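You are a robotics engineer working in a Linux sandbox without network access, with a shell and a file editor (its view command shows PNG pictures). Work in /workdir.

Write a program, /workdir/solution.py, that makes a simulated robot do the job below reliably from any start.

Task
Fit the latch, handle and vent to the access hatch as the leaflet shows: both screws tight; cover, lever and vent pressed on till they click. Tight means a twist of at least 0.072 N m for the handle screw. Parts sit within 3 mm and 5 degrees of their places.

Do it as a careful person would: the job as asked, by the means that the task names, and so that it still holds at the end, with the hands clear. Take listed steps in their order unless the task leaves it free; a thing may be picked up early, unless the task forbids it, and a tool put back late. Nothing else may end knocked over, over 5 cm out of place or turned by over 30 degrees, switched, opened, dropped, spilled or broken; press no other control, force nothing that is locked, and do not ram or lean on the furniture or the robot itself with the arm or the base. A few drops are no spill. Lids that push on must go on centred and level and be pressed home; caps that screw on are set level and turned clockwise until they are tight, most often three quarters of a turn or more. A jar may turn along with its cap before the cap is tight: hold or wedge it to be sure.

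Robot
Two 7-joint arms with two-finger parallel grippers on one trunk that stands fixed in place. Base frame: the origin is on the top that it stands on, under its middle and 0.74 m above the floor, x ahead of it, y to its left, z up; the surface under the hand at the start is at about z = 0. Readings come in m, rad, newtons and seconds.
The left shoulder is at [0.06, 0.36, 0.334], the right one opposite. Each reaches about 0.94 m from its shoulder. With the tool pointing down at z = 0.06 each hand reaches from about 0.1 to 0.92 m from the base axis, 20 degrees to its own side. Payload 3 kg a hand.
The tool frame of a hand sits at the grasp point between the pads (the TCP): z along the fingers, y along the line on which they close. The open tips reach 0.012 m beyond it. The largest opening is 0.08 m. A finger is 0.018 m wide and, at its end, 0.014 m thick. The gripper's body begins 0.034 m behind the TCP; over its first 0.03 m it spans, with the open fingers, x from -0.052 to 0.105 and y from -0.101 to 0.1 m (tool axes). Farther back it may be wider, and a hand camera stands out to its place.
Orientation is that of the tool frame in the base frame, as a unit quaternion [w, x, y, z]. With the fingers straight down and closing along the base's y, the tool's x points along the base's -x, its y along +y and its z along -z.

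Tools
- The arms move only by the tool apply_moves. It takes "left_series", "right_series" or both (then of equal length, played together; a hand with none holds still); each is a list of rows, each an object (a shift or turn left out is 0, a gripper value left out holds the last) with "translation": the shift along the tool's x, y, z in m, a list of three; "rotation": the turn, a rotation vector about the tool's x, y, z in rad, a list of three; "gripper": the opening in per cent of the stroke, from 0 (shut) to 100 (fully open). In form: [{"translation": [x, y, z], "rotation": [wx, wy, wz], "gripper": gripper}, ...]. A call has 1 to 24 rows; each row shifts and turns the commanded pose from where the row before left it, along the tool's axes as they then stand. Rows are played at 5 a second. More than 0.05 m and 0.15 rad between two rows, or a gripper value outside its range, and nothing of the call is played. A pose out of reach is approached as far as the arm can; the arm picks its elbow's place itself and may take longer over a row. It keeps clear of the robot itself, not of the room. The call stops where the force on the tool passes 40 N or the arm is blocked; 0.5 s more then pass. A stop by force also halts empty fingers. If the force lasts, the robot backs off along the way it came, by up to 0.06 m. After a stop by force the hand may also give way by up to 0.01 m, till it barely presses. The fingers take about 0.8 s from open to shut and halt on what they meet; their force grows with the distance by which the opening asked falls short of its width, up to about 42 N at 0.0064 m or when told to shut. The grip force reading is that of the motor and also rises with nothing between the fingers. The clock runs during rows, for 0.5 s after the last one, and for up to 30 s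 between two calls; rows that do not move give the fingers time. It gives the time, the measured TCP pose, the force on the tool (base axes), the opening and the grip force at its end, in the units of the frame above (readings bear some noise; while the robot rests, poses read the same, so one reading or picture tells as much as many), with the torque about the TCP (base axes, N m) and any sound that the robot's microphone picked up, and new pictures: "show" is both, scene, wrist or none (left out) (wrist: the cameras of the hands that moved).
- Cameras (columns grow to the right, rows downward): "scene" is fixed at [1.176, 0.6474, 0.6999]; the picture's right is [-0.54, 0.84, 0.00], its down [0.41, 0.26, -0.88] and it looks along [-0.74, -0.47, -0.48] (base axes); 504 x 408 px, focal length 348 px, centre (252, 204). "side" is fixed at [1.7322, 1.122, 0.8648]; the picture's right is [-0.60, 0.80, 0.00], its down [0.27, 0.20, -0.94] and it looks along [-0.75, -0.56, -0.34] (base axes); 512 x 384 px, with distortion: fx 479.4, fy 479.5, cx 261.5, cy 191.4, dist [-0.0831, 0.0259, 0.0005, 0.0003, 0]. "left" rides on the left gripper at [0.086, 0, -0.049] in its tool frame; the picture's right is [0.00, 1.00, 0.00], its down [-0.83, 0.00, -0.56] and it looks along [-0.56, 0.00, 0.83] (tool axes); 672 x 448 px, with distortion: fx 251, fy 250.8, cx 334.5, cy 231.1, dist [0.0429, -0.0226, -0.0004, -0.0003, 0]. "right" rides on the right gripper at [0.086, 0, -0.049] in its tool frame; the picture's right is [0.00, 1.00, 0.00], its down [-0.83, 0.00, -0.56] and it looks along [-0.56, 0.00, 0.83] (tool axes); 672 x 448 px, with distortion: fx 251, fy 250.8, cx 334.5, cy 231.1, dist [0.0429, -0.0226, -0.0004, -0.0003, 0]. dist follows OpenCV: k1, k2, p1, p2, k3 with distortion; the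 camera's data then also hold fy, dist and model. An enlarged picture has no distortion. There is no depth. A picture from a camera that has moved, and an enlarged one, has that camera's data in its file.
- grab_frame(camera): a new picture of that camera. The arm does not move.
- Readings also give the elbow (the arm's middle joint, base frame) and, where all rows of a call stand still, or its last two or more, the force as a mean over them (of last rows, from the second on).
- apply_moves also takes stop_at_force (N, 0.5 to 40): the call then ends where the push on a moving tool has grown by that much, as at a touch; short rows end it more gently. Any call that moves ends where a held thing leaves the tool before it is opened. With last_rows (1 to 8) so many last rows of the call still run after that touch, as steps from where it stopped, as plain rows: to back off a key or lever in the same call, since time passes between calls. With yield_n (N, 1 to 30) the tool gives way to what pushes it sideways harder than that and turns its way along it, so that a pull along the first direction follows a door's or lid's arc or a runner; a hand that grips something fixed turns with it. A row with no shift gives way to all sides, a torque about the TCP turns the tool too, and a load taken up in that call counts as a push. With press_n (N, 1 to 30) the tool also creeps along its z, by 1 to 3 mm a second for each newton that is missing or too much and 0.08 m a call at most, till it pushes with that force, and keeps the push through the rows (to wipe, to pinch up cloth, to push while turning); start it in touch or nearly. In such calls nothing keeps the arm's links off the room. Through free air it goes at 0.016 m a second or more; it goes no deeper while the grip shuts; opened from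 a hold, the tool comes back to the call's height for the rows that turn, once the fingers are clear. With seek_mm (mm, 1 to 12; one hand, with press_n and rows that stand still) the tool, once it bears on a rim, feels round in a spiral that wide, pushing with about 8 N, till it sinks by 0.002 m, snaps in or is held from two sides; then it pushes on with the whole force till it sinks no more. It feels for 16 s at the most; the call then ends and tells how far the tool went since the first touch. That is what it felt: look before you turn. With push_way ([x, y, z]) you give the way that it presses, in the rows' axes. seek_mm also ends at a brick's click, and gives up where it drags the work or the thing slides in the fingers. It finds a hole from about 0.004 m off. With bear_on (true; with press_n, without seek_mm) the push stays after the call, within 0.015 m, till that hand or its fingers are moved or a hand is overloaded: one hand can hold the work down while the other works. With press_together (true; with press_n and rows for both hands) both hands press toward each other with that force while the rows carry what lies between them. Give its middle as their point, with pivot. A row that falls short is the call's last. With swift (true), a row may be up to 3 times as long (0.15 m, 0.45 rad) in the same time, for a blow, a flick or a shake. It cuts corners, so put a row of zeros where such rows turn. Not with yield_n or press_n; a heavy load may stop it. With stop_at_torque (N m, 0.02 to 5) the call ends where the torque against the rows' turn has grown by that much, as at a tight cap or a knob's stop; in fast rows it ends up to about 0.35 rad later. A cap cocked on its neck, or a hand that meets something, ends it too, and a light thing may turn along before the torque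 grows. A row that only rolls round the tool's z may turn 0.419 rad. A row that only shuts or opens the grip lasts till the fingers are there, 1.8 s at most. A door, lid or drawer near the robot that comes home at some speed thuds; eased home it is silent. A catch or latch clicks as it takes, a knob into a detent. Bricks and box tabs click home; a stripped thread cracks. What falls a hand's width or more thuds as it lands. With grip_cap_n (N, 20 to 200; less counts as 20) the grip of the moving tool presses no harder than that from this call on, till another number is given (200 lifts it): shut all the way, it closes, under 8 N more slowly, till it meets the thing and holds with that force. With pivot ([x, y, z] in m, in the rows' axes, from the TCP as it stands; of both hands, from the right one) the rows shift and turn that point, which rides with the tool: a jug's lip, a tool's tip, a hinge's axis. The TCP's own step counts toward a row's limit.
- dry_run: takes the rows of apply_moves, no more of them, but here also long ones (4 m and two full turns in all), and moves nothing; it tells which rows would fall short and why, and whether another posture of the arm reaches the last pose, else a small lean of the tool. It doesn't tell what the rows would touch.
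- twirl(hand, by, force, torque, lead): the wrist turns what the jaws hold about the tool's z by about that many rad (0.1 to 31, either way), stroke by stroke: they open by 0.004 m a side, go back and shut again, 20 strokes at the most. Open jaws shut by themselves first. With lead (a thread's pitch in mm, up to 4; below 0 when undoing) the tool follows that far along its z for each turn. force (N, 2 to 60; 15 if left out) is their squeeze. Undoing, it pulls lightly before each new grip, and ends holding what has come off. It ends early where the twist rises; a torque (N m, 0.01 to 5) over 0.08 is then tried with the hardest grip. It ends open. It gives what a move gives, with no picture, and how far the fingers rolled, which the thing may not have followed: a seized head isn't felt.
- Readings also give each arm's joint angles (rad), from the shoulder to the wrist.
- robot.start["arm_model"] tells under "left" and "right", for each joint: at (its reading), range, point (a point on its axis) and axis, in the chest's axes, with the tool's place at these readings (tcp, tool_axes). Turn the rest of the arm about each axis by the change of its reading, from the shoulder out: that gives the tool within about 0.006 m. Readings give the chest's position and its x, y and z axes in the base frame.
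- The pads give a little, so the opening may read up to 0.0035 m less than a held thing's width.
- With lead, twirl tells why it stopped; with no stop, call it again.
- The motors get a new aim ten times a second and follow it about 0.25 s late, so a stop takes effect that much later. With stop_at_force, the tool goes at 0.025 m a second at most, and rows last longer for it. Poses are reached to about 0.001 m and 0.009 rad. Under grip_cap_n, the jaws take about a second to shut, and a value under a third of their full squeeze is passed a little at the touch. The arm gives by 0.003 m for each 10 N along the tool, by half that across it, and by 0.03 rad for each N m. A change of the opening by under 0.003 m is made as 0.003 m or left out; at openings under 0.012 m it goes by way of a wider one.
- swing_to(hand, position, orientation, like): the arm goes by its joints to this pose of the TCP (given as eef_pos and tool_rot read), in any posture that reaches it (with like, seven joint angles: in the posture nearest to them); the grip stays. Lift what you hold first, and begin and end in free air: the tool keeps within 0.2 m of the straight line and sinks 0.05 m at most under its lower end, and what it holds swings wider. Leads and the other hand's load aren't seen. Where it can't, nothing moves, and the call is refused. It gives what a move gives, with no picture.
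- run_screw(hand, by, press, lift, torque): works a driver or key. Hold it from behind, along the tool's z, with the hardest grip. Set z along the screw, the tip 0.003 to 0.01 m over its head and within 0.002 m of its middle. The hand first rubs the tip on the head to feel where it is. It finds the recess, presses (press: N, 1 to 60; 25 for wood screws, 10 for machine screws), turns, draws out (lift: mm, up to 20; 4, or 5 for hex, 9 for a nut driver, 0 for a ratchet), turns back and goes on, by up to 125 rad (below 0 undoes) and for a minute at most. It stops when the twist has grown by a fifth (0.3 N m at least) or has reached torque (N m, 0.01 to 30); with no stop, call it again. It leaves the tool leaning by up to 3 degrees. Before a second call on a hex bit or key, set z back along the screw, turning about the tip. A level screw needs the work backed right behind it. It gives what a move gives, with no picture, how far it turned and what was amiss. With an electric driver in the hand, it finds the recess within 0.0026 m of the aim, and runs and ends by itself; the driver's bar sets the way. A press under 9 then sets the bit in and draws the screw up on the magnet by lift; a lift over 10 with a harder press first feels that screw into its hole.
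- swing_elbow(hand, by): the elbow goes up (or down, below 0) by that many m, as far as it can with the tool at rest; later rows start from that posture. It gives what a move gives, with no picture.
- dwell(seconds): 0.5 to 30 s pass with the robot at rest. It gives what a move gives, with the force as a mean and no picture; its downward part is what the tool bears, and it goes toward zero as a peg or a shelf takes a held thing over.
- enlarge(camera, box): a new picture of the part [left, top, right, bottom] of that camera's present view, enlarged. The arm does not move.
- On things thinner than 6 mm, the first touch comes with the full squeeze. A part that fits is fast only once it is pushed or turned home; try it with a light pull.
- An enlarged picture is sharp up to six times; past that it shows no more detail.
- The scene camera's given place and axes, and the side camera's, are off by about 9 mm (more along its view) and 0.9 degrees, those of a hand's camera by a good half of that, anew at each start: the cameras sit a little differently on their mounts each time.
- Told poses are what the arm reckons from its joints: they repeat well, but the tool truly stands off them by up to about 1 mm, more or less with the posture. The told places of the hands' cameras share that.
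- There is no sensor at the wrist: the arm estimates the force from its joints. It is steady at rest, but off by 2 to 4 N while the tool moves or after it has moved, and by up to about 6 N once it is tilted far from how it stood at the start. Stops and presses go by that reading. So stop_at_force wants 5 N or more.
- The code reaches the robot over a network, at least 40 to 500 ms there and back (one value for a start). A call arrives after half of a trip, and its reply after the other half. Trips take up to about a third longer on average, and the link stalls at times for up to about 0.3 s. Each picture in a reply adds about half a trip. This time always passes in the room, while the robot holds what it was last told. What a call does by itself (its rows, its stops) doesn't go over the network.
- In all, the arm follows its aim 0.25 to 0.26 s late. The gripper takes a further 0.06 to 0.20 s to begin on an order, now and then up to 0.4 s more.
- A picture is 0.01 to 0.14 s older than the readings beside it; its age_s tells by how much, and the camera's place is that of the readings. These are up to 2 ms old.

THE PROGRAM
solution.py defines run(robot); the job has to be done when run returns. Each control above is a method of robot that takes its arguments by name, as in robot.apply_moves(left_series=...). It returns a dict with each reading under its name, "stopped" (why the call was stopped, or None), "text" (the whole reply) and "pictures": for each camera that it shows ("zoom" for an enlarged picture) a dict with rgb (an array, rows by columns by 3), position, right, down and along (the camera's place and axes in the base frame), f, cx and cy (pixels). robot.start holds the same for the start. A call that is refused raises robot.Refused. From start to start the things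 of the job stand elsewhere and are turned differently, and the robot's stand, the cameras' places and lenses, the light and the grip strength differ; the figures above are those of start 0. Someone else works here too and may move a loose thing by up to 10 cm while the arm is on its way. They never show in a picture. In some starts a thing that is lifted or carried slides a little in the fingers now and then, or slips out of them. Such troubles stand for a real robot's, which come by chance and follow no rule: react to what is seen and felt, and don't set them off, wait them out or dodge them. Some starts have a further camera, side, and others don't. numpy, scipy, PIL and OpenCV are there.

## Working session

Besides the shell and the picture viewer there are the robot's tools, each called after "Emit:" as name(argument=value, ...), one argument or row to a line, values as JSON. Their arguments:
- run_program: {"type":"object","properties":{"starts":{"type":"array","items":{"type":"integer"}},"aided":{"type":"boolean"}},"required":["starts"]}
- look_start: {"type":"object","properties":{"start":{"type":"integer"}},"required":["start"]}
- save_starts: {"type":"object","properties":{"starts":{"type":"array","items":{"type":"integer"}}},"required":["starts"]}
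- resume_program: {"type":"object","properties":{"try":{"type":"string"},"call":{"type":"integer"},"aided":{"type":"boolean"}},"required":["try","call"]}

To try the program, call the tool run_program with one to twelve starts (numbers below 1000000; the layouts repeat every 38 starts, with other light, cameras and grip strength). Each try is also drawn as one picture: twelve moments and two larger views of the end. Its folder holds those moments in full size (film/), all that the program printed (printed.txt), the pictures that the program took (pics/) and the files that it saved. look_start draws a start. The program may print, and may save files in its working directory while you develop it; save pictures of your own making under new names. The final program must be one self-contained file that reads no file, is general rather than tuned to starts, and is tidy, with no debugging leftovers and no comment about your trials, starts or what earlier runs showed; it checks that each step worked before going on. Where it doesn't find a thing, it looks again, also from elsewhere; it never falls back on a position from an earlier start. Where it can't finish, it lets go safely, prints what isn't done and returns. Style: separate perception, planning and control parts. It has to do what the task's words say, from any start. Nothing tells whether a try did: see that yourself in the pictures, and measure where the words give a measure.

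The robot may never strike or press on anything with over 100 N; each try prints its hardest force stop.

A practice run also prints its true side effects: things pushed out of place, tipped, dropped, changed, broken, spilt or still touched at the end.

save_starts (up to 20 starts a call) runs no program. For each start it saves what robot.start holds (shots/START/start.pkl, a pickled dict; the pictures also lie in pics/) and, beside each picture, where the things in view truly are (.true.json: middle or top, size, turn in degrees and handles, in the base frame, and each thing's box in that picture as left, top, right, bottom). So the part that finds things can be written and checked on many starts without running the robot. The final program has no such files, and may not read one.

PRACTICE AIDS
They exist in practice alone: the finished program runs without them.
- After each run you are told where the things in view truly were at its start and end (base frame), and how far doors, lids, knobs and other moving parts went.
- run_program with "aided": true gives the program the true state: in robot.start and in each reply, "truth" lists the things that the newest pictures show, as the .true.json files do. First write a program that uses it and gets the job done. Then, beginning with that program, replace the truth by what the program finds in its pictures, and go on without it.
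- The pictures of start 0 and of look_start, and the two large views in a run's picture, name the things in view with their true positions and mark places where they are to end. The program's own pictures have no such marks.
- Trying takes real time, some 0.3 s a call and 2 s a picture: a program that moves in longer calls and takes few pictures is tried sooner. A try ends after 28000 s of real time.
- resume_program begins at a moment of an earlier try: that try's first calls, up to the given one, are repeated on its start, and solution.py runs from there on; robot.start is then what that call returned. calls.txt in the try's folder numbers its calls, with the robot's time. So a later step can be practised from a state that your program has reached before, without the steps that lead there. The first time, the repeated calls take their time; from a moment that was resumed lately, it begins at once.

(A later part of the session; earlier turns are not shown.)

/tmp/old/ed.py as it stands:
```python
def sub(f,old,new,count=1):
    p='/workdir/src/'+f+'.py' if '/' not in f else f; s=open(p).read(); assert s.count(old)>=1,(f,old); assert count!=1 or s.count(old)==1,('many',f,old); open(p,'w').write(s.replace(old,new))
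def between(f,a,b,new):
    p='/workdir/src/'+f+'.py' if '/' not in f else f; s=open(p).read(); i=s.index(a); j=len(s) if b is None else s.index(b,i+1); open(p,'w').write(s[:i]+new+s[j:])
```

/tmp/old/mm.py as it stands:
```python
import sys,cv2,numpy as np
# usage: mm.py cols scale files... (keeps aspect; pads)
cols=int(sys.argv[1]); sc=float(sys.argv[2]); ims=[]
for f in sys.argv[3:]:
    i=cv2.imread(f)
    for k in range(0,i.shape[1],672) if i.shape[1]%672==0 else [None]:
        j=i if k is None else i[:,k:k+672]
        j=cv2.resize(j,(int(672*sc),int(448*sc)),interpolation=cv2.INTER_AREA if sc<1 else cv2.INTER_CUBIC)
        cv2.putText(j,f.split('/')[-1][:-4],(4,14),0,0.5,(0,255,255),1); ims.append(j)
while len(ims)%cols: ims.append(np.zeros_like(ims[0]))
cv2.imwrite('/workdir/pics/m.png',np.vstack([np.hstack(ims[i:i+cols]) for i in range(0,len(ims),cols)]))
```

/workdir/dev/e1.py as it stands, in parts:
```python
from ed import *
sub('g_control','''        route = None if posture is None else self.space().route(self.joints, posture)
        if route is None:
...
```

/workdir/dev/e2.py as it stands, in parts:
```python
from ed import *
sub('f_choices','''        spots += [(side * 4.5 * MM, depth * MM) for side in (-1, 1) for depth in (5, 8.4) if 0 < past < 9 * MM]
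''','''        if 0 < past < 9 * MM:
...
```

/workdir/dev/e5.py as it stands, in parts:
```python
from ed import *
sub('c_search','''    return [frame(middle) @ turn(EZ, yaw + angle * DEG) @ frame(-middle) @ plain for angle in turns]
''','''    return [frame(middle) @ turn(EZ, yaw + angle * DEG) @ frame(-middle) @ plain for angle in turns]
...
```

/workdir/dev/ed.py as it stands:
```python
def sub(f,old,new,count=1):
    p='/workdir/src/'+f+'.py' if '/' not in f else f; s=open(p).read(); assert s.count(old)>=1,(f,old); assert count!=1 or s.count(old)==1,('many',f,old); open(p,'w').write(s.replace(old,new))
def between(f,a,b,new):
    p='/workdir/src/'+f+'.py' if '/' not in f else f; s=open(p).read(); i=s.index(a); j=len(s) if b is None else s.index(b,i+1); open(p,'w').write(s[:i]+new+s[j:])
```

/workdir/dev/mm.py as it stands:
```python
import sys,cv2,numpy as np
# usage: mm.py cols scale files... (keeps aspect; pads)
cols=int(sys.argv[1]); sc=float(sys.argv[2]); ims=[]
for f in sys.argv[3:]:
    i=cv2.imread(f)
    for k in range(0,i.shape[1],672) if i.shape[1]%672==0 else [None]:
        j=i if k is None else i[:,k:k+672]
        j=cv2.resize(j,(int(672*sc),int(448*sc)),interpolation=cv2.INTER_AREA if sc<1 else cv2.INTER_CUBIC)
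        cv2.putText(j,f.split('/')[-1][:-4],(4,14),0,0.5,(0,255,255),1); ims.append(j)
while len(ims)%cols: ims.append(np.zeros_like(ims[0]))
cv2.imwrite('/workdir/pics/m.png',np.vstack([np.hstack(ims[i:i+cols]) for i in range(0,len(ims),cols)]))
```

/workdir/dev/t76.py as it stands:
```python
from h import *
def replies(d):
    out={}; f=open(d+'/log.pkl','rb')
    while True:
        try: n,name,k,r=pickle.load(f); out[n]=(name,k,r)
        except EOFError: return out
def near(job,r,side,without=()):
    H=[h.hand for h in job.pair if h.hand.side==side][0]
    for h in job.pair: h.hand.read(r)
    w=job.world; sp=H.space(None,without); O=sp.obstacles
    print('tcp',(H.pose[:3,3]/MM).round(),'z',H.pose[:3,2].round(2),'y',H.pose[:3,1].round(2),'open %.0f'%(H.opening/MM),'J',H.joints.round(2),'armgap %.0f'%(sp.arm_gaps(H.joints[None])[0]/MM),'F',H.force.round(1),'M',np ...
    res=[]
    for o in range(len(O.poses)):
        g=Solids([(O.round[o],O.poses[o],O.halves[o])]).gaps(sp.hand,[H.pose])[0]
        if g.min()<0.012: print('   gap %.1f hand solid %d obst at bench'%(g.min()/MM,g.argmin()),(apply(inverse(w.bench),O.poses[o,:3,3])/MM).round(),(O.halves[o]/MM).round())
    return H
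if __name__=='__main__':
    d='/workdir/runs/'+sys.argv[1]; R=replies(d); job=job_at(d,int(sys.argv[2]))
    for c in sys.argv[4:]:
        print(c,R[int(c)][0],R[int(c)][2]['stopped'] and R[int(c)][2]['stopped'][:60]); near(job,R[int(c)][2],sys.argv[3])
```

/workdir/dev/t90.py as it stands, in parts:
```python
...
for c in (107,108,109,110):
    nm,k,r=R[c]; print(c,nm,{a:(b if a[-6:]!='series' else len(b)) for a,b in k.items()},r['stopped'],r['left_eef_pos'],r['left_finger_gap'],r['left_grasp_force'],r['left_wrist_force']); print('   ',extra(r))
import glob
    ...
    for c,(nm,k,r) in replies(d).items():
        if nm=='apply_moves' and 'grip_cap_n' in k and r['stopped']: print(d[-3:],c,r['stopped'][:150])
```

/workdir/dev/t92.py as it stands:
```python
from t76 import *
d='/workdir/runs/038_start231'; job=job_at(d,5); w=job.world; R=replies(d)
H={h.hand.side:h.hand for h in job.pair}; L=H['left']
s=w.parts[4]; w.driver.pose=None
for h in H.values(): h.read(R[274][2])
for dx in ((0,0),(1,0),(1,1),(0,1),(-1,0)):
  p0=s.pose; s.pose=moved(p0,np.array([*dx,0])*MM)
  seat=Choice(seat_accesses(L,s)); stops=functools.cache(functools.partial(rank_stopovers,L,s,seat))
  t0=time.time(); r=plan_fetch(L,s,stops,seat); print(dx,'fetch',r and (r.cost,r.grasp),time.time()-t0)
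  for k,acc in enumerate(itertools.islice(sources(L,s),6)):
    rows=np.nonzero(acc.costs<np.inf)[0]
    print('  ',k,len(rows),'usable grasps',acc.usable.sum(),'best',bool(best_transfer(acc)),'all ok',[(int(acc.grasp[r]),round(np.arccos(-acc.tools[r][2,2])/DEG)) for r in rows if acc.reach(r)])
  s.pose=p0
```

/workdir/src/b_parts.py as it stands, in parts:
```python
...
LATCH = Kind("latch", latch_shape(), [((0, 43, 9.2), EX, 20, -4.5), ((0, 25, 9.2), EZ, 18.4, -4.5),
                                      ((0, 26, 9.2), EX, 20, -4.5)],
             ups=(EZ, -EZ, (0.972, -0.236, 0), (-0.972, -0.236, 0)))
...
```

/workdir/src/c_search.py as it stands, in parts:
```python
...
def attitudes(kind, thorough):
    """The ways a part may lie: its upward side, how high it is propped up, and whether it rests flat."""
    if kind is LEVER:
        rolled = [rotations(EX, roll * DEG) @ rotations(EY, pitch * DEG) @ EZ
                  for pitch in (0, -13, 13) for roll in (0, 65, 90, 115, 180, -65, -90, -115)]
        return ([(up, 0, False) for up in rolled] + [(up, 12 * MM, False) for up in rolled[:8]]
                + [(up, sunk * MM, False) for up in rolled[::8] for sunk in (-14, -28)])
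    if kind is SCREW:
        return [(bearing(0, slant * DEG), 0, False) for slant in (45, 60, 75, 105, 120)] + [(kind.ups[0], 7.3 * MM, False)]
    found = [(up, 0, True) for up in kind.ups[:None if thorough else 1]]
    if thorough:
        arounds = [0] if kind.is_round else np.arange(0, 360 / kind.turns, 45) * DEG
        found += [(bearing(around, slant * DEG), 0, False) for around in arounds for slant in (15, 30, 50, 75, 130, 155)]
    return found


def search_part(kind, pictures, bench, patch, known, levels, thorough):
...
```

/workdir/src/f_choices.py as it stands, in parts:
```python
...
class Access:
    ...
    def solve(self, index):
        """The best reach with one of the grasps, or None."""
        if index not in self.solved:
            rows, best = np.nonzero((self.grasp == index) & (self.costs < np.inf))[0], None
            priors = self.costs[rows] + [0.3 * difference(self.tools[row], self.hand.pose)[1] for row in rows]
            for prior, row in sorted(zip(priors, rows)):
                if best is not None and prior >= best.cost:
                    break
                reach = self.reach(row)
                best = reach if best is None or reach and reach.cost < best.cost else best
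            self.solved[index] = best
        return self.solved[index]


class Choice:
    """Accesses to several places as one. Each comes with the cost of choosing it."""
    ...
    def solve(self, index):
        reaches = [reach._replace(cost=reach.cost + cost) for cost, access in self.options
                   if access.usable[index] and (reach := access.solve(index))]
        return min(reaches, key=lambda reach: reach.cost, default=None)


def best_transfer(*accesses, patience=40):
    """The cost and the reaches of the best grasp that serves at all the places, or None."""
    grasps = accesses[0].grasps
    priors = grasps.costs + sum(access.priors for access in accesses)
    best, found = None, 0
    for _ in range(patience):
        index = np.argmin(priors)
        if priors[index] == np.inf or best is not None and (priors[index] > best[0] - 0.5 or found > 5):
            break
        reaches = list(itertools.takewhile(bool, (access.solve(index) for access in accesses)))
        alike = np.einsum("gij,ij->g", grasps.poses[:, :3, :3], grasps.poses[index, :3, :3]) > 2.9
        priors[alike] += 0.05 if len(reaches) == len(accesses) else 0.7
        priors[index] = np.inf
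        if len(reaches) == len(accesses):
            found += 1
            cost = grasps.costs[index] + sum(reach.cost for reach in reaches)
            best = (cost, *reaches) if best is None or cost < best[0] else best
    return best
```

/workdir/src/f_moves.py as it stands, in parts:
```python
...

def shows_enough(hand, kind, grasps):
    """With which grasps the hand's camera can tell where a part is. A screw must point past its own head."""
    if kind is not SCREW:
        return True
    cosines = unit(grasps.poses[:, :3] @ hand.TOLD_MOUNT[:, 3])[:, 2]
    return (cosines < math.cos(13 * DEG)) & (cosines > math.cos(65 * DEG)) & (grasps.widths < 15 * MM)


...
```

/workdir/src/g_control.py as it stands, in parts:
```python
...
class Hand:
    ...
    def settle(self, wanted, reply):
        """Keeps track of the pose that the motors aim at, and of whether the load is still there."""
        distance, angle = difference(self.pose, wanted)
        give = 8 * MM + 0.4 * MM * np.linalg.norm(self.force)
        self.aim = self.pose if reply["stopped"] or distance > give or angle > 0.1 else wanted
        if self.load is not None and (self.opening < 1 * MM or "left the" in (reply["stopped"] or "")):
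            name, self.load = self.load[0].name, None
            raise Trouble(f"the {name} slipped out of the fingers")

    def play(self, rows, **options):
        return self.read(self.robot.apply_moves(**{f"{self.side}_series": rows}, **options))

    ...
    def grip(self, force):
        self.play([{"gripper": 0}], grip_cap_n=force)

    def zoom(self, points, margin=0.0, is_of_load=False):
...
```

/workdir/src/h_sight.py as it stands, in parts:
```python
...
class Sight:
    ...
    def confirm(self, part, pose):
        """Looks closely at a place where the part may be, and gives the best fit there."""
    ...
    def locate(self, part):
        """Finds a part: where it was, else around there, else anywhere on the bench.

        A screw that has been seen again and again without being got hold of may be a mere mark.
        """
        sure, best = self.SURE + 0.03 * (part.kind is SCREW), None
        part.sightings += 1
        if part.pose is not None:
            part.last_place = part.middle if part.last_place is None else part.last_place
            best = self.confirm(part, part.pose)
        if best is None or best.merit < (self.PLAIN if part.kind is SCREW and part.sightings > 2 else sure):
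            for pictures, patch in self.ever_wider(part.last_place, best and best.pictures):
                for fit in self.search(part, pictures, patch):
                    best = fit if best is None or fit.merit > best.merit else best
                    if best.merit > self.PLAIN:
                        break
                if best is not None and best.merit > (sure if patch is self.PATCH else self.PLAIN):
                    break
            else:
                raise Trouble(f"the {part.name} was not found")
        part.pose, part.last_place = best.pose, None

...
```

```bash
cd /workdir/dev; export OMP_NUM_THREADS=1; rm -rf /tmp/src_c16; cp -r ../src /tmp/src_c16; python3 - <<'E'
from ed import *
sub('f_choices','''            self.solved[index] = best
        return self.solved[index]
''','''            self.solved[index] = best
            if best is None:
                self.priors[index], self.usable[index] = np.inf, False
        return self.solved[index]
''')
sub('f_choices','''                   if access.usable[index] and (reach := access.solve(index))]
''','''                   if access.usable[index] and (reach := access.solve(index))]
        if not reaches:
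            self.priors[index], self.usable[index] = np.inf, False
''')
sub('f_choices','def best_transfer(*accesses, patience=40):','def best_transfer(*accesses, patience=80):')
sub('g_control','''        self.play([{"gripper": 0}], grip_cap_n=force)
''','''        """Shuts the fingers. A stop by force halts them, so they are then told again."""
        for _ in range(3):
            if not self.play([{"gripper": 0}], grip_cap_n=force)["stopped"]:
                return
            self.aim = self.pose
''')
sub('g_control','''        if self.load is not None and (self.opening < 1 * MM or "left the" in (reply["stopped"] or "")):''',
'''        is_slack = self.opening < 1 * MM or reply[f"{self.side}_grasp_force"] < 2
        if self.load is not None and (is_slack or "left the" in (reply["stopped"] or "")):''')
sub('b_parts','''                                      ((0, 26, 9.2), EX, 20, -4.5)],''','''                                      ((0, 26, 9.2), EX, 20, -4.5), *(((x, 58.8, 9.2), EY, 3, 2) for x in (-21, 21))],''')
sub('f_moves','''    """With which grasps the hand's camera can tell where a part is. A screw must point past its own head."""
    if kind is not SCREW:
        return True
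''','''    """With which grasps a part can be led into its seat. For the camera, a screw must point past its own head."""
    if kind is not SCREW:
        return grasps.widths > 5 * MM
''')
sub('f_moves','shows_enough','can_lead',2)
sub('c_search','''for around in arounds for slant in (15, 30, 50, 75, 130, 155)]
''','''for around in arounds for slant in (15, 30, 50, 75, 130, 155)]
        # With its faceplate over an edge, the latch can lie flat on its side.
        found += [(side * EX, -18 * MM, False) for side in (1, -1) if kind is LATCH]
''')
sub('h_sight','''        if part.pose is not None:
            part.last_place = part.middle if part.last_place is None else part.last_place
            best = self.confirm(part, part.pose)
''','''        if part.pose is not None:
            part.last_place = part.middle if part.last_place is None else part.last_place
            best = self.confirm(part, part.pose)
        elif part.taken_from is not None:
            with contextlib.suppress(Unreachable):
                best = self.confirm(part, part.taken_from)
            best, part.pose = best if best and best.merit > self.PLAIN else None, None
''')
E
cat > t93.py <<'E'
from t76 import *
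import glob
lo=[]
for d in sorted(glob.glob('/workdir/runs/03[5-8]_*')):
    if not os.path.exists(d+'/log.pkl'): continue
    held={'left':False,'right':False}
    for c,(nm,k,r) in replies(d).items():
        for s in held:
            if nm=='apply_moves' and s+'_series' in k and 'gripper' in k[s+'_series'][0]: held[s]='grip_cap_n' in k
            if held[s] and s+'_grasp_force' in r and r[s+'_finger_gap']>.001: lo.append((r[s+'_grasp_force'],d[-3:],c,nm,r[s+'_finger_gap'],(r['stopped'] or '')[:70]))
for x in sorted(lo)[:400]:
    if x[1]!='262' and x[0]<19: print(x)
E
timeout 300 python3 t93.py | head -30; timeout 250 python3 t92.py | grep fetch
```

```text
(0.0, '130', 568, 'swing_to', 0.0327, 'stopped (right hand): the held thing left the tool; the commanded pose')
(0.0, '217', 310, 'apply_moves', 0.0084, 'stopped in row 4 (left hand): the held thing left the tool; the comman')
(0.0, '253', 805, 'apply_moves', 0.032, '')
(0.0, '253', 806, 'swing_to', 0.032, '')
(0.0, '253', 808, 'swing_to', 0.032, '')
(0.0, '253', 812, 'swing_to', 0.032, '')
(0.0, '253', 814, 'swing_to', 0.032, '')
(0.0, '253', 816, 'swing_to', 0.032, '')
(0.0, '253', 818, 'apply_moves', 0.032, '')
(0.1, '138', 449, 'apply_moves', 0.0098, 'stopped in row 6 (left hand): the held thing left the tool; the comman')
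(0.1, '167', 605, 'apply_moves', 0.0457, 'stopped in row 10 (left hand): the held thing left the tool; the comma')
(0.1, '172', 230, 'apply_moves', 0.0391, 'stopped in row 5 (left hand): the held thing left the tool; the comman')
(0.1, '216', 175, 'apply_moves', 0.0217, 'stopped in row 5 (left hand): the held thing left the tool; the comman')
(0.1, '225', 818, 'apply_moves', 0.0256, 'stopped in row 11 (left hand): the held thing left the tool; the comma')
(0.1, '253', 801, 'apply_moves', 0.032, 'stopped in row 1 (left hand): the force on the tool passed its limit a')
(0.1, '253', 802, 'apply_moves', 0.032, 'stopped in row 4 (left hand): the force on the tool changed by as much')
(0.1, '253', 803, 'apply_moves', 0.032, '')
(0.1, '253', 810, 'swing_to', 0.032, '')
(0.1, '253', 817, 'apply_moves', 0.032, '')
(0.1, '265', 446, 'apply_moves', 0.0518, 'stopped in row 11 (left hand): the held thing left the tool; the comma')
(13.5, '253', 800, 'apply_moves', 0.0457, 'stopped in row 5 (left hand): the force on the tool changed by as much')
(0, 0) fetch (np.float64(8.87966359298053), np.int64(384)) 6.084798336029053
(1, 0) fetch (np.float64(8.92710785537092), np.int64(384)) 5.955060005187988
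(1, 1) fetch (np.float64(8.898512841096398), np.int64(384)) 5.970846652984619
(0, 1) fetch (np.float64(8.850941499282479), np.int64(384)) 6.1241137981414795
(-1, 0) fetch (np.float64(8.832391476049136), np.int64(384)) 6.169125556945801
```

```bash
cd /workdir; grep -v "^ *$" runs/038_start253/log.txt | cut -c1-170 | awk '/^STEP 9/{p=1} p' | grep -v "locate_hatch\|review \|refit_hatch" | head -90
```

```text
STEP 9 fit the lever real 993
  #460 t748 157 confirm lever s0.76 sh1.00 d [0.5 -1.4 -3.5][-20.5 -3.2 0.9]
  #460 t748 TAKE lever lean 21 open 21  tcp [56.7 5.0 36.8]
  #465 t765 158 glance lever s0.55 sh0.92 d [0.7 -0.2 -0.8][-0.0 0.0 -0.5]
  #470 t774 159 measure_load lever s0.71 sh0.60 d [1.9 0.0 -2.4][-0.2 0.6 -0.2]
  #470 t774 160 measure_load lever s0.68 sh0.60 d [-0.0 -0.3 -2.8][-0.5 0.0 -0.4]
  #470 t774 gap 14.0
REFUSED swing_to {'hand': '', 'position': [0.54, 0.112, 0.222], 'orientation': [0.06, 0.504, 0.861, -0.036], 'like': [0.229, 0.081, 0.234, 2.314, 0.105, 0.637, -0.678]} f
REFUSED swing_to {'hand': '', 'position': [0.529, 0.176, 0.119], 'orientation': [0.173, 0.238, 0.934, -0.204], 'like': [-0.54, 0.369, 0.942, 2.486, 1.1, 0.095, -1.271]} f
  #476 t783 161 measure_load lever s0.74 sh0.60 d [0.6 -0.3 -0.2][0.6 0.3 0.1]
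  #476 t783 162 measure_load lever s0.74 sh0.60 d [-0.4 -0.0 -3.0][0.1 0.0 -0.0]
  #478 t786 LETGO lever lean 8 F [1.3 -0.3 0.9] at [6.2 -55.0 67.3][52.9 91.1 90.4]
  #485 t796 163 confirm lever s0.77 sh1.00 d [0.5 -1.3 -2.2][0.4 -0.5 -0.3]
  #485 t796 TAKE lever lean 30 open 28  tcp [0.0 5.6 13.2]
  #487 t800 164 glance lever s0.72 sh0.95 d [-0.5 0.1 -0.9][-0.0 -0.0 -1.1]
  #492 t807 165 measure_load lever s0.84 sh0.86 d [1.9 -0.4 -1.1][-0.1 1.0 0.3]
  #492 t807 166 measure_load lever s0.83 sh0.86 d [-0.5 -0.2 -2.1][0.2 3.0 0.3]
  #492 t807 gap 17.1
  #495 t812 167 measure_load lever s0.76 sh0.86 d [-0.3 -0.1 -0.0][0.0 -0.5 0.1]
  #495 t812 168 measure_load lever s0.76 sh0.88 d [0.7 0.5 -1.8][-0.5 -3.0 -1.1]
  #498 t814 170 measure_load lever s0.76 sh0.86 d [-0.1 -0.0 -0.1][-0.0 -0.3 0.1]
  #498 t814 171 measure_load lever s0.76 sh0.88 d [0.7 0.5 -1.7][-0.5 -2.6 -1.1]
  #501 t817 LETGO lever lean 60 F [0.4 -1.3 0.7] at [-61.6 37.6 75.1][-0.1 -0.3 -90.0]
  #508 t828 173 confirm lever s0.35 sh1.00 d [0.8 -0.3 0.6][2.6 -0.9 2.4]
  #508 t828 174 confirm lever s0.32 sh1.00 d [3.4 -1.5 -2.7][-0.7 0.2 -2.1]
  #512 t836 175 confirm lever s0.40 sh1.00 d [0.2 -1.9 -0.8][1.8 -1.0 3.1]
  #512 t836 176 confirm lever s0.69 sh1.00 d [0.2 0.3 0.5][0.0 0.3 0.1]
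  #516 t842 177 confirm lever s0.50 sh1.00 d [-0.2 1.4 -0.8][0.1 -4.0 -0.8]
  #520 t847 178 confirm lever s0.27 sh0.90 d [2.1 1.1 2.2][2.4 -8.1 -2.9]
  #530 t868 179 confirm lever s0.47 sh1.00 d [-1.9 -1.3 5.3][-0.5 15.7 3.4]
  #534 t875 180 confirm lever s0.24 sh1.00 d [-5.3 -4.6 2.2][2.3 -0.1 -2.6]
  #538 t880 181 confirm lever s0.28 sh1.00 d [3.0 0.2 3.8][10.4 1.1 0.7]
  #573 t938 183 confirm lever s0.26 sh1.00 d [-1.7 0.4 1.9][-3.2 -11.7 -1.7]
  #573 t938 TAKE lever lean 5 open 28  tcp [-0.4 0.0 21.0]
  #575 t947 184 glance lever s0.79 sh0.99 d [-0.4 -0.7 -0.2][0.0 -0.0 0.0]
  #581 t957 185 measure_load lever s0.37 sh0.28 d [-2.4 0.3 2.0][1.5 -0.7 -0.2]
  #581 t957 186 measure_load lever s0.40 sh0.71 d [2.5 -0.0 14.8][-0.9 -1.6 -2.8]
  #581 t957 187 measure_load lever s0.41 sh0.51 d [-2.6 -1.1 7.1][-2.1 3.5 0.7]
Trouble while trying to fit the lever: the lever does not sit in the fingers as it should.
  #587 t968 190 measure_load lever s0.30 sh0.32 d [-2.0 0.2 1.5][2.0 1.4 -0.2]
  #587 t968 191 measure_load lever s0.38 sh0.56 d [0.3 -0.1 3.9][0.2 3.5 0.1]
  #587 t968 192 measure_load lever s0.35 sh0.58 d [-3.5 -0.5 8.2][0.4 13.2 0.1]
Trouble while trying to fit the lever: the lever does not sit in the fingers as it should.
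  #594 t981 REPLY row 4 (left hand): touch as was asked; the commanded pose no  z 103.8 F [1.4 -0.3 0.7]
  #596 t983 REPLY row 3 (left hand): touch as was asked; the commanded pose no  z 103.5 F [-0.1 0.0 2.1]
  #596 t983 LETGO lever lean 0 F [-0.1 0.0 2.1] at [1.2 0.3 82.7][7.9 4.7 -119.9]
  #603 t992 194 confirm lever s0.15 sh1.00 d [-0.2 -0.1 0.0][1.2 1.2 0.1]
  #607 t999 195 confirm lever s0.69 sh1.00 d [-0.1 -0.1 0.4][-0.1 0.1 -0.0]
  #611 t1004 196 confirm lever s0.44 sh1.00 d [-0.5 -1.1 0.1][0.9 1.4 0.1]
  #615 t1009 197 confirm lever s0.41 sh1.00 d [-1.6 0.0 0.7][-2.7 -8.2 -2.4]
  #625 t1030 198 confirm lever s0.60 sh1.00 d [0.3 0.3 -0.4][-0.1 0.1 -0.1]
  #629 t1036 199 confirm lever s0.44 sh0.99 d [-0.6 -1.4 0.4][-0.7 2.5 -0.1]
  #633 t1042 200 confirm lever s0.22 sh0.89 d [-1.5 0.1 -1.9][3.2 2.2 -0.6]
  #637 t1051 201 confirm lever s0.18 sh1.00 d [-0.0 1.5 -0.1][-1.1 -1.4 0.6]
  #641 t1056 202 confirm lever s0.44 sh0.97 d [0.8 0.2 -0.6][-4.3 -11.5 -4.1]
  #676 t1116 204 confirm lever s0.38 sh0.94 d [0.7 -0.2 2.8][-0.5 -0.2 0.2]
  #680 t1122 205 confirm lever s0.66 sh1.00 d [-0.5 -0.2 -0.9][-0.5 -0.6 0.0]
  #686 t1134 206 confirm lever s0.23 sh1.00 d [2.5 1.4 3.2][-10.8 -5.5 2.8]
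  #690 t1149 207 confirm lever s0.34 sh1.00 d [-0.1 -2.8 2.6][1.5 -6.5 -2.6]
  #690 t1149 TAKE lever lean 9 open 28  tcp [-0.4 0.0 21.0]
  #692 t1153 208 glance lever s0.69 sh1.00 d [0.1 -0.5 0.0][-0.0 -0.0 -0.1]
  #697 t1161 209 measure_load lever s0.93 sh0.32 d [1.2 -0.2 -0.6][-0.4 -1.5 0.3]
  #697 t1161 210 measure_load lever s0.74 sh0.27 d [0.2 -0.0 -2.5][-0.2 -4.8 -0.1]
  #697 t1161 gap 20.0
  #699 t1163 211 measure_load lever s0.89 sh0.29 d [0.1 0.0 -0.1][-0.1 -0.8 -0.1]
  #699 t1163 212 measure_load lever s0.57 sh0.29 d [-0.3 -0.3 -2.6][0.1 -7.7 0.7]
  #702 t1165 214 measure_load lever s0.92 sh0.33 d [-0.1 0.0 -0.1][0.0 1.3 -0.0]
  #702 t1165 215 measure_load lever s0.64 sh0.29 d [0.1 -0.2 -2.6][-0.3 -7.7 0.4]
  #706 t1170 REPLY row 10 (left hand): touch as was asked; the commanded pose n heard: snap z 90.5 F [-1.5 3.3 3.3]
  #707 t1172 LETGO lever lean 7 F [-0.7 3.7 1.3] at [-62.1 38.6 70.0][-0.4 -0.4 -90.2]
  #714 t1181 218 inspect lever s0.75 sh1.00 d [-0.1 0.2 -0.4][0.1 -0.1 -0.0]
 ck 10 call 714
STEP 10 fit the vent real 1531
  #718 t1189 219 confirm vent s0.91 sh1.00 d [-0.7 0.2 0.1][-0.1 -0.1 0.0]
  #718 t1189 TAKE vent lean 0 open 66  tcp [0.0 0.0 24.1]
  #720 t1193 220 glance vent s0.88 sh1.00 d [-0.7 -0.0 0.2][-0.0 0.0 0.1]
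  #725 t1202 221 measure_load vent s0.82 sh0.95 d [-1.7 -0.2 -0.8][0.1 -0.4 0.0]
  #725 t1202 222 measure_load vent s0.39 sh0.95 d [-0.5 -0.0 0.6][0.1 -1.7 0.0]
  #725 t1202 gap 56.5
  #727 t1204 223 measure_load vent s0.82 sh0.95 d [-0.1 -0.0 0.0][0.0 0.0 0.0]
  #727 t1204 224 measure_load vent s0.41 sh0.95 d [-0.8 0.2 0.9][-0.0 -2.0 -0.1]
  #730 t1206 226 measure_load vent s0.84 sh0.95 d [0.0 -0.0 -0.0][0.0 0.0 -0.0]
  #730 t1206 227 measure_load vent s0.43 sh0.95 d [-0.5 0.0 0.7][-0.0 -1.8 -0.0]
  #733 t1209 REPLY row 4 (left hand): touch as was asked; the commanded pose no  z 76.4 F [0.7 -0.1 2.3]
  #735 t1211 REPLY row 4 (left hand): touch as was asked; the commanded pose no  z 75.5 F [-0.6 -0.6 0.2]
  #737 t1212 229 measure_load vent s0.79 sh0.96 d [-0.3 -0.1 0.3][0.5 5.7 -0.1]
  #737 t1212 230 measure_load vent s0.43 sh0.96 d [-0.6 -0.1 0.1][0.1 -1.6 0.0]
  #740 t1214 REPLY row 4 (left hand): touch as was asked; the commanded pose no  z 76.8 F [1.1 -1.8 0.8]
  #742 t1216 REPLY row 3 (left hand): touch as was asked; the commanded pose no  z 76.4 F [-0.8 -0.8 -0.8]
  #744 t1217 232 measure_load vent s0.80 sh0.96 d [0.1 -0.0 0.0][0.4 3.4 -0.2]
```

```bash
cd /workdir; grep -v "^ *$" runs/038_start253/log.txt | cut -c1-170 | awk '/^STEP 10/{p=1} p' | grep -v "locate_hatch\|review \|refit_hatch\|measure_load vent s0.[34]" | sed -n 14,100p; cd runs/038_start253/my;  python3 /workdir/dev/mm.py 2 0.5 173_* 176_* 184_* 186_* 192_* 195_* 219_* 226_* 229_* 232_*
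```

```text
  #744 t1217 232 measure_load vent s0.80 sh0.96 d [0.1 -0.0 0.0][0.4 3.4 -0.2]
  #747 t1220 REPLY row 4 (left hand): touch as was asked; the commanded pose no  z 76.2 F [0.7 -0.1 2.2]
  #749 t1222 REPLY row 3 (left hand): touch as was asked; the commanded pose no  z 76.0 F [1.7 0.6 1.5]
  #751 t1223 235 measure_load vent s0.80 sh0.96 d [0.2 -0.0 -0.1][0.1 1.0 -0.1]
  #752 t1223 SLID the vent has slid in the fingers
  #755 t1226 238 measure_load vent s0.80 sh0.96 d [-0.1 0.0 0.0][0.1 -0.1 -0.1]
  #758 t1227 241 measure_load vent s0.81 sh0.96 d [0.1 0.0 -0.1][-0.1 0.1 0.0]
  #761 t1230 REPLY row 5 (left hand): touch as was asked; the commanded pose no  z 76.3 F [1.0 -0.3 1.9]
  #763 t1232 REPLY row 3 (left hand): touch as was asked; the commanded pose no  z 75.8 F [0.0 -0.5 1.9]
  #765 t1233 244 measure_load vent s0.79 sh0.96 d [0.0 -0.1 0.0][0.5 4.7 -0.2]
  #765 t1233 245 measure_load vent s0.70 sh0.96 d [-0.2 -0.1 -2.4][0.1 2.5 0.0]
  #768 t1237 REPLY row 5 (left hand): touch as was asked; the commanded pose no  z 75.4 F [1.7 -0.3 1.0]
  #770 t1239 REPLY row 3 (left hand): touch as was asked; the commanded pose no  z 75.0 F [1.8 -0.1 0.0]
  #772 t1240 247 measure_load vent s0.61 sh0.94 d [-0.1 0.0 -0.2][0.3 4.6 -0.2]
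  #772 t1240 248 measure_load vent s0.65 sh0.90 d [-1.6 0.1 -1.5][-0.1 2.0 0.1]
  #772 t1240 249 measure_load vent s0.86 sh0.89 d [2.5 -0.8 -1.5][2.1 7.0 2.7]
  #773 t1240 SLID the vent has slid in the fingers
  #776 t1250 251 measure_load vent s0.84 sh0.89 d [0.2 0.0 -0.1][-0.0 -0.0 0.2]
  #776 t1250 252 measure_load vent s0.80 sh0.89 d [-1.2 -0.1 -2.2][-0.1 0.9 0.3]
  #778 t1253 LETGO vent lean 22 F [0.9 -1.1 2.4] at [45.4 50.0 55.2][0.1 0.1 -15.1]
  #785 t1262 253 confirm vent s0.88 sh1.00 d [-0.4 -1.1 -0.2][-0.0 0.0 -0.0]
  #785 t1262 TAKE vent lean 0 open 66  tcp [0.0 0.0 24.1]
  #787 t1264 254 glance vent s0.85 sh1.00 d [-0.6 -0.4 0.3][-0.0 0.0 0.8]
  #792 t1271 255 measure_load vent s0.79 sh0.95 d [-0.3 -0.1 0.8][-0.1 -0.6 -0.0]
  #792 t1271 gap 56.5
  #794 t1274 257 measure_load vent s0.78 sh0.95 d [-0.2 -0.0 0.2][-0.1 -0.2 -0.0]
  #797 t1276 260 measure_load vent s0.79 sh0.95 d [-0.2 0.0 0.1][0.0 -0.1 -0.0]
  #800 t1279 REPLY row 5 (left hand): touch as was asked; the commanded pose no  z 76.9 F [-10.0 3.7 11.0]
  #801 t1281 REPLY row 1 (left hand): the force on the tool passed its limit at  z 79.8 F [1.9 -0.1 2.5]
  #802 t1282 REPLY row 4 (left hand): touch as was asked; the commanded pose no  z 76.5 F [0.6 0.8 2.0]
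  #804 t1283 263 measure_load vent s0.22 sh0.81 d [-0.3 -0.1 -0.5][0.1 -0.3 0.0]
Trouble while trying to fit the vent: the vent does not sit in the fingers as it should.
  #811 t1293 267 measure_load vent s0.21 sh0.81 d [0.4 -0.1 -0.2][0.2 -0.4 0.0]
  #811 t1293 268 measure_load vent s0.23 sh0.90 d [0.0 -0.1 11.9][0.1 0.3 0.0]
Trouble while trying to fit the vent: the vent does not sit in the fingers as it should.
  #818 t1305 LETGO vent lean 1 F [1.3 -0.9 3.5] at [44.6 49.6 56.2][0.1 0.1 -0.0]
  #825 t1315 271 confirm vent s0.02 sh1.00 d [-0.4 -1.5 0.0][-0.0 -0.0 -0.2]
  #825 t1315 272 confirm vent s0.02 sh1.00 d [0.2 -1.1 0.8][-1.9 -0.9 0.1]
  #835 t1330 273 confirm vent s0.28 sh1.00 d [0.9 0.5 -0.1][0.3 -0.1 -0.5]
  #835 t1330 274 confirm vent s0.35 sh1.00 d [1.9 -2.1 -2.5][1.4 -10.6 -2.0]
  #839 t1338 275 confirm vent s0.66 sh1.00 d [0.2 -0.1 0.2][0.1 -0.1 -0.2]
  #839 t1338 276 confirm vent s0.66 sh1.00 d [0.2 -0.1 0.7][0.5 0.1 1.5]
  #843 t1343 277 confirm vent s0.25 sh1.00 d [0.5 -0.8 -0.0][-0.0 0.1 0.7]
  #843 t1343 278 confirm vent s0.60 sh1.00 d [4.4 -3.9 -8.1][-1.0 -5.3 -0.8]
  #876 t1395 280 confirm vent s0.28 sh1.00 d [-0.3 1.2 -0.1][-0.0 0.1 0.9]
  #876 t1395 281 confirm vent s0.35 sh1.00 d [-0.5 2.5 -1.6][3.2 4.3 0.4]
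  #880 t1408 282 confirm vent s0.28 sh1.00 d [2.8 -3.0 -0.6][9.3 -4.1 -0.1]
  #884 t1413 283 confirm vent s0.19 sh1.00 d [-0.0 0.5 0.0][0.0 0.1 1.1]
  #884 t1413 284 confirm vent s0.17 sh1.00 d [0.5 -2.0 0.2][0.4 -0.6 -0.3]
  #884 t1413 TAKE vent lean 0 open 66  tcp [0.0 0.0 7.0]
  #886 t1421 285 glance vent s0.59 sh1.00 d [-0.3 0.1 0.7][-0.0 0.0 2.6]
  #891 t1428 286 measure_load vent s0.58 sh0.88 d [-1.0 -0.2 0.6][0.1 2.0 -0.2]
  #891 t1428 287 measure_load vent s0.64 sh0.88 d [-1.1 -0.0 -1.6][-0.0 1.0 -0.5]
  #891 t1428 288 measure_load vent s0.66 sh0.89 d [-0.8 -0.1 -4.3][-0.9 19.3 1.3]
  #891 t1428 gap 56.5
  #893 t1431 289 measure_load vent s0.59 sh0.89 d [-0.0 -0.1 0.4][0.5 1.2 0.1]
  #893 t1431 291 measure_load vent s0.65 sh0.94 d [-3.4 0.0 5.5][0.1 5.8 1.9]
  #895 t1434 REPLY row 7 (left hand): touch as was asked; the commanded pose no  z 80.7 F [1.8 -0.8 2.5]
  #897 t1436 REPLY row 3 (left hand): touch as was asked; the commanded pose no  z 79.9 F [1.5 -1.5 2.1]
  #901 t1442 REPLY row 8 (left hand): touch as was asked; the commanded pose no  z 80.0 F [0.2 -0.4 0.3]
  #903 t1444 REPLY row 3 (left hand): touch as was asked; the commanded pose no  z 79.8 F [-0.5 -0.7 1.8]
  #903 t1444 LETGO vent lean 4 F [-0.5 -0.7 1.8] at [45.8 49.9 84.5][-23.7 -178.3 -0.0]
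  #910 t1452 292 confirm vent s0.48 sh1.00 d [-0.0 1.0 -0.0][-0.0 0.1 -2.0]
  #910 t1452 293 confirm vent s0.66 sh1.00 d [0.8 2.0 2.7][0.5 -0.3 0.7]
  #910 t1452 TAKE vent lean 1 open 66  tcp [0.0 -0.0 7.0]
  #912 t1461 294 glance vent s0.59 sh1.00 d [-0.1 -0.6 0.2][-0.0 0.0 0.8]
  #917 t1468 295 measure_load vent s0.60 sh0.88 d [-0.6 -0.2 -0.2][-0.3 0.4 0.2]
  #917 t1468 296 measure_load vent s0.52 sh0.97 d [-1.4 0.1 7.9][0.1 1.7 -0.3]
  #917 t1468 297 measure_load vent s0.61 sh0.87 d [1.2 -0.1 -2.5][-0.3 -1.3 -1.4]
  #917 t1468 gap 56.2
  #919 t1470 298 measure_load vent s0.59 sh0.88 d [0.4 -0.1 -0.4][0.3 -0.0 0.2]
  #919 t1470 300 measure_load vent s0.67 sh0.94 d [-5.5 -0.1 8.2][0.0 8.4 -1.3]
  #921 t1474 REPLY row 8 (left hand): touch as was asked; the commanded pose no  z 80.2 F [-0.4 0.7 1.3]
  #923 t1476 REPLY row 3 (left hand): touch as was asked; the commanded pose no  z 79.9 F [0.9 -0.6 2.1]
  #927 t1481 REPLY row 8 (left hand): touch as was asked; the commanded pose no  z 79.9 F [-0.7 -0.9 1.6]
  #929 t1483 REPLY row 3 (left hand): touch as was asked; the commanded pose no  z 79.6 F [1.0 -0.3 2.9]
  #929 t1483 LETGO vent lean 0 F [1.0 -0.3 2.9] at [45.4 49.9 87.1][23.8 178.3 0.1]
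  #936 t1492 301 confirm vent s0.48 sh1.00 d [-0.2 -0.9 0.1][-0.0 -0.1 2.6]
  #936 t1492 302 confirm vent s0.66 sh1.00 d [-0.1 0.4 0.4][0.6 0.1 0.7]
  #936 t1492 TAKE vent lean 1 open 66  tcp [-0.0 0.0 7.0]
  #938 t1500 303 glance vent s0.59 sh1.00 d [-0.7 -0.1 -0.0][-0.0 -0.0 0.1]
  #943 t1507 304 measure_load vent s0.61 sh0.87 d [-0.3 -0.1 0.4][-0.1 -0.3 -0.0]
  #943 t1507 306 measure_load vent s0.61 sh0.87 d [-0.1 -0.1 0.2][-0.3 0.5 1.2]
  #943 t1507 gap 56.3
  #945 t1509 307 measure_load vent s0.54 sh0.87 d [0.3 0.0 -0.5][-0.1 -0.2 -0.3]
  #945 t1509 309 measure_load vent s0.56 sh0.87 d [2.4 -0.1 -3.7][0.2 -4.2 2.4]
  #947 t1513 REPLY row 8 (left hand): touch as was asked; the commanded pose no  z 81.6 F [-0.4 0.5 0.9]
```

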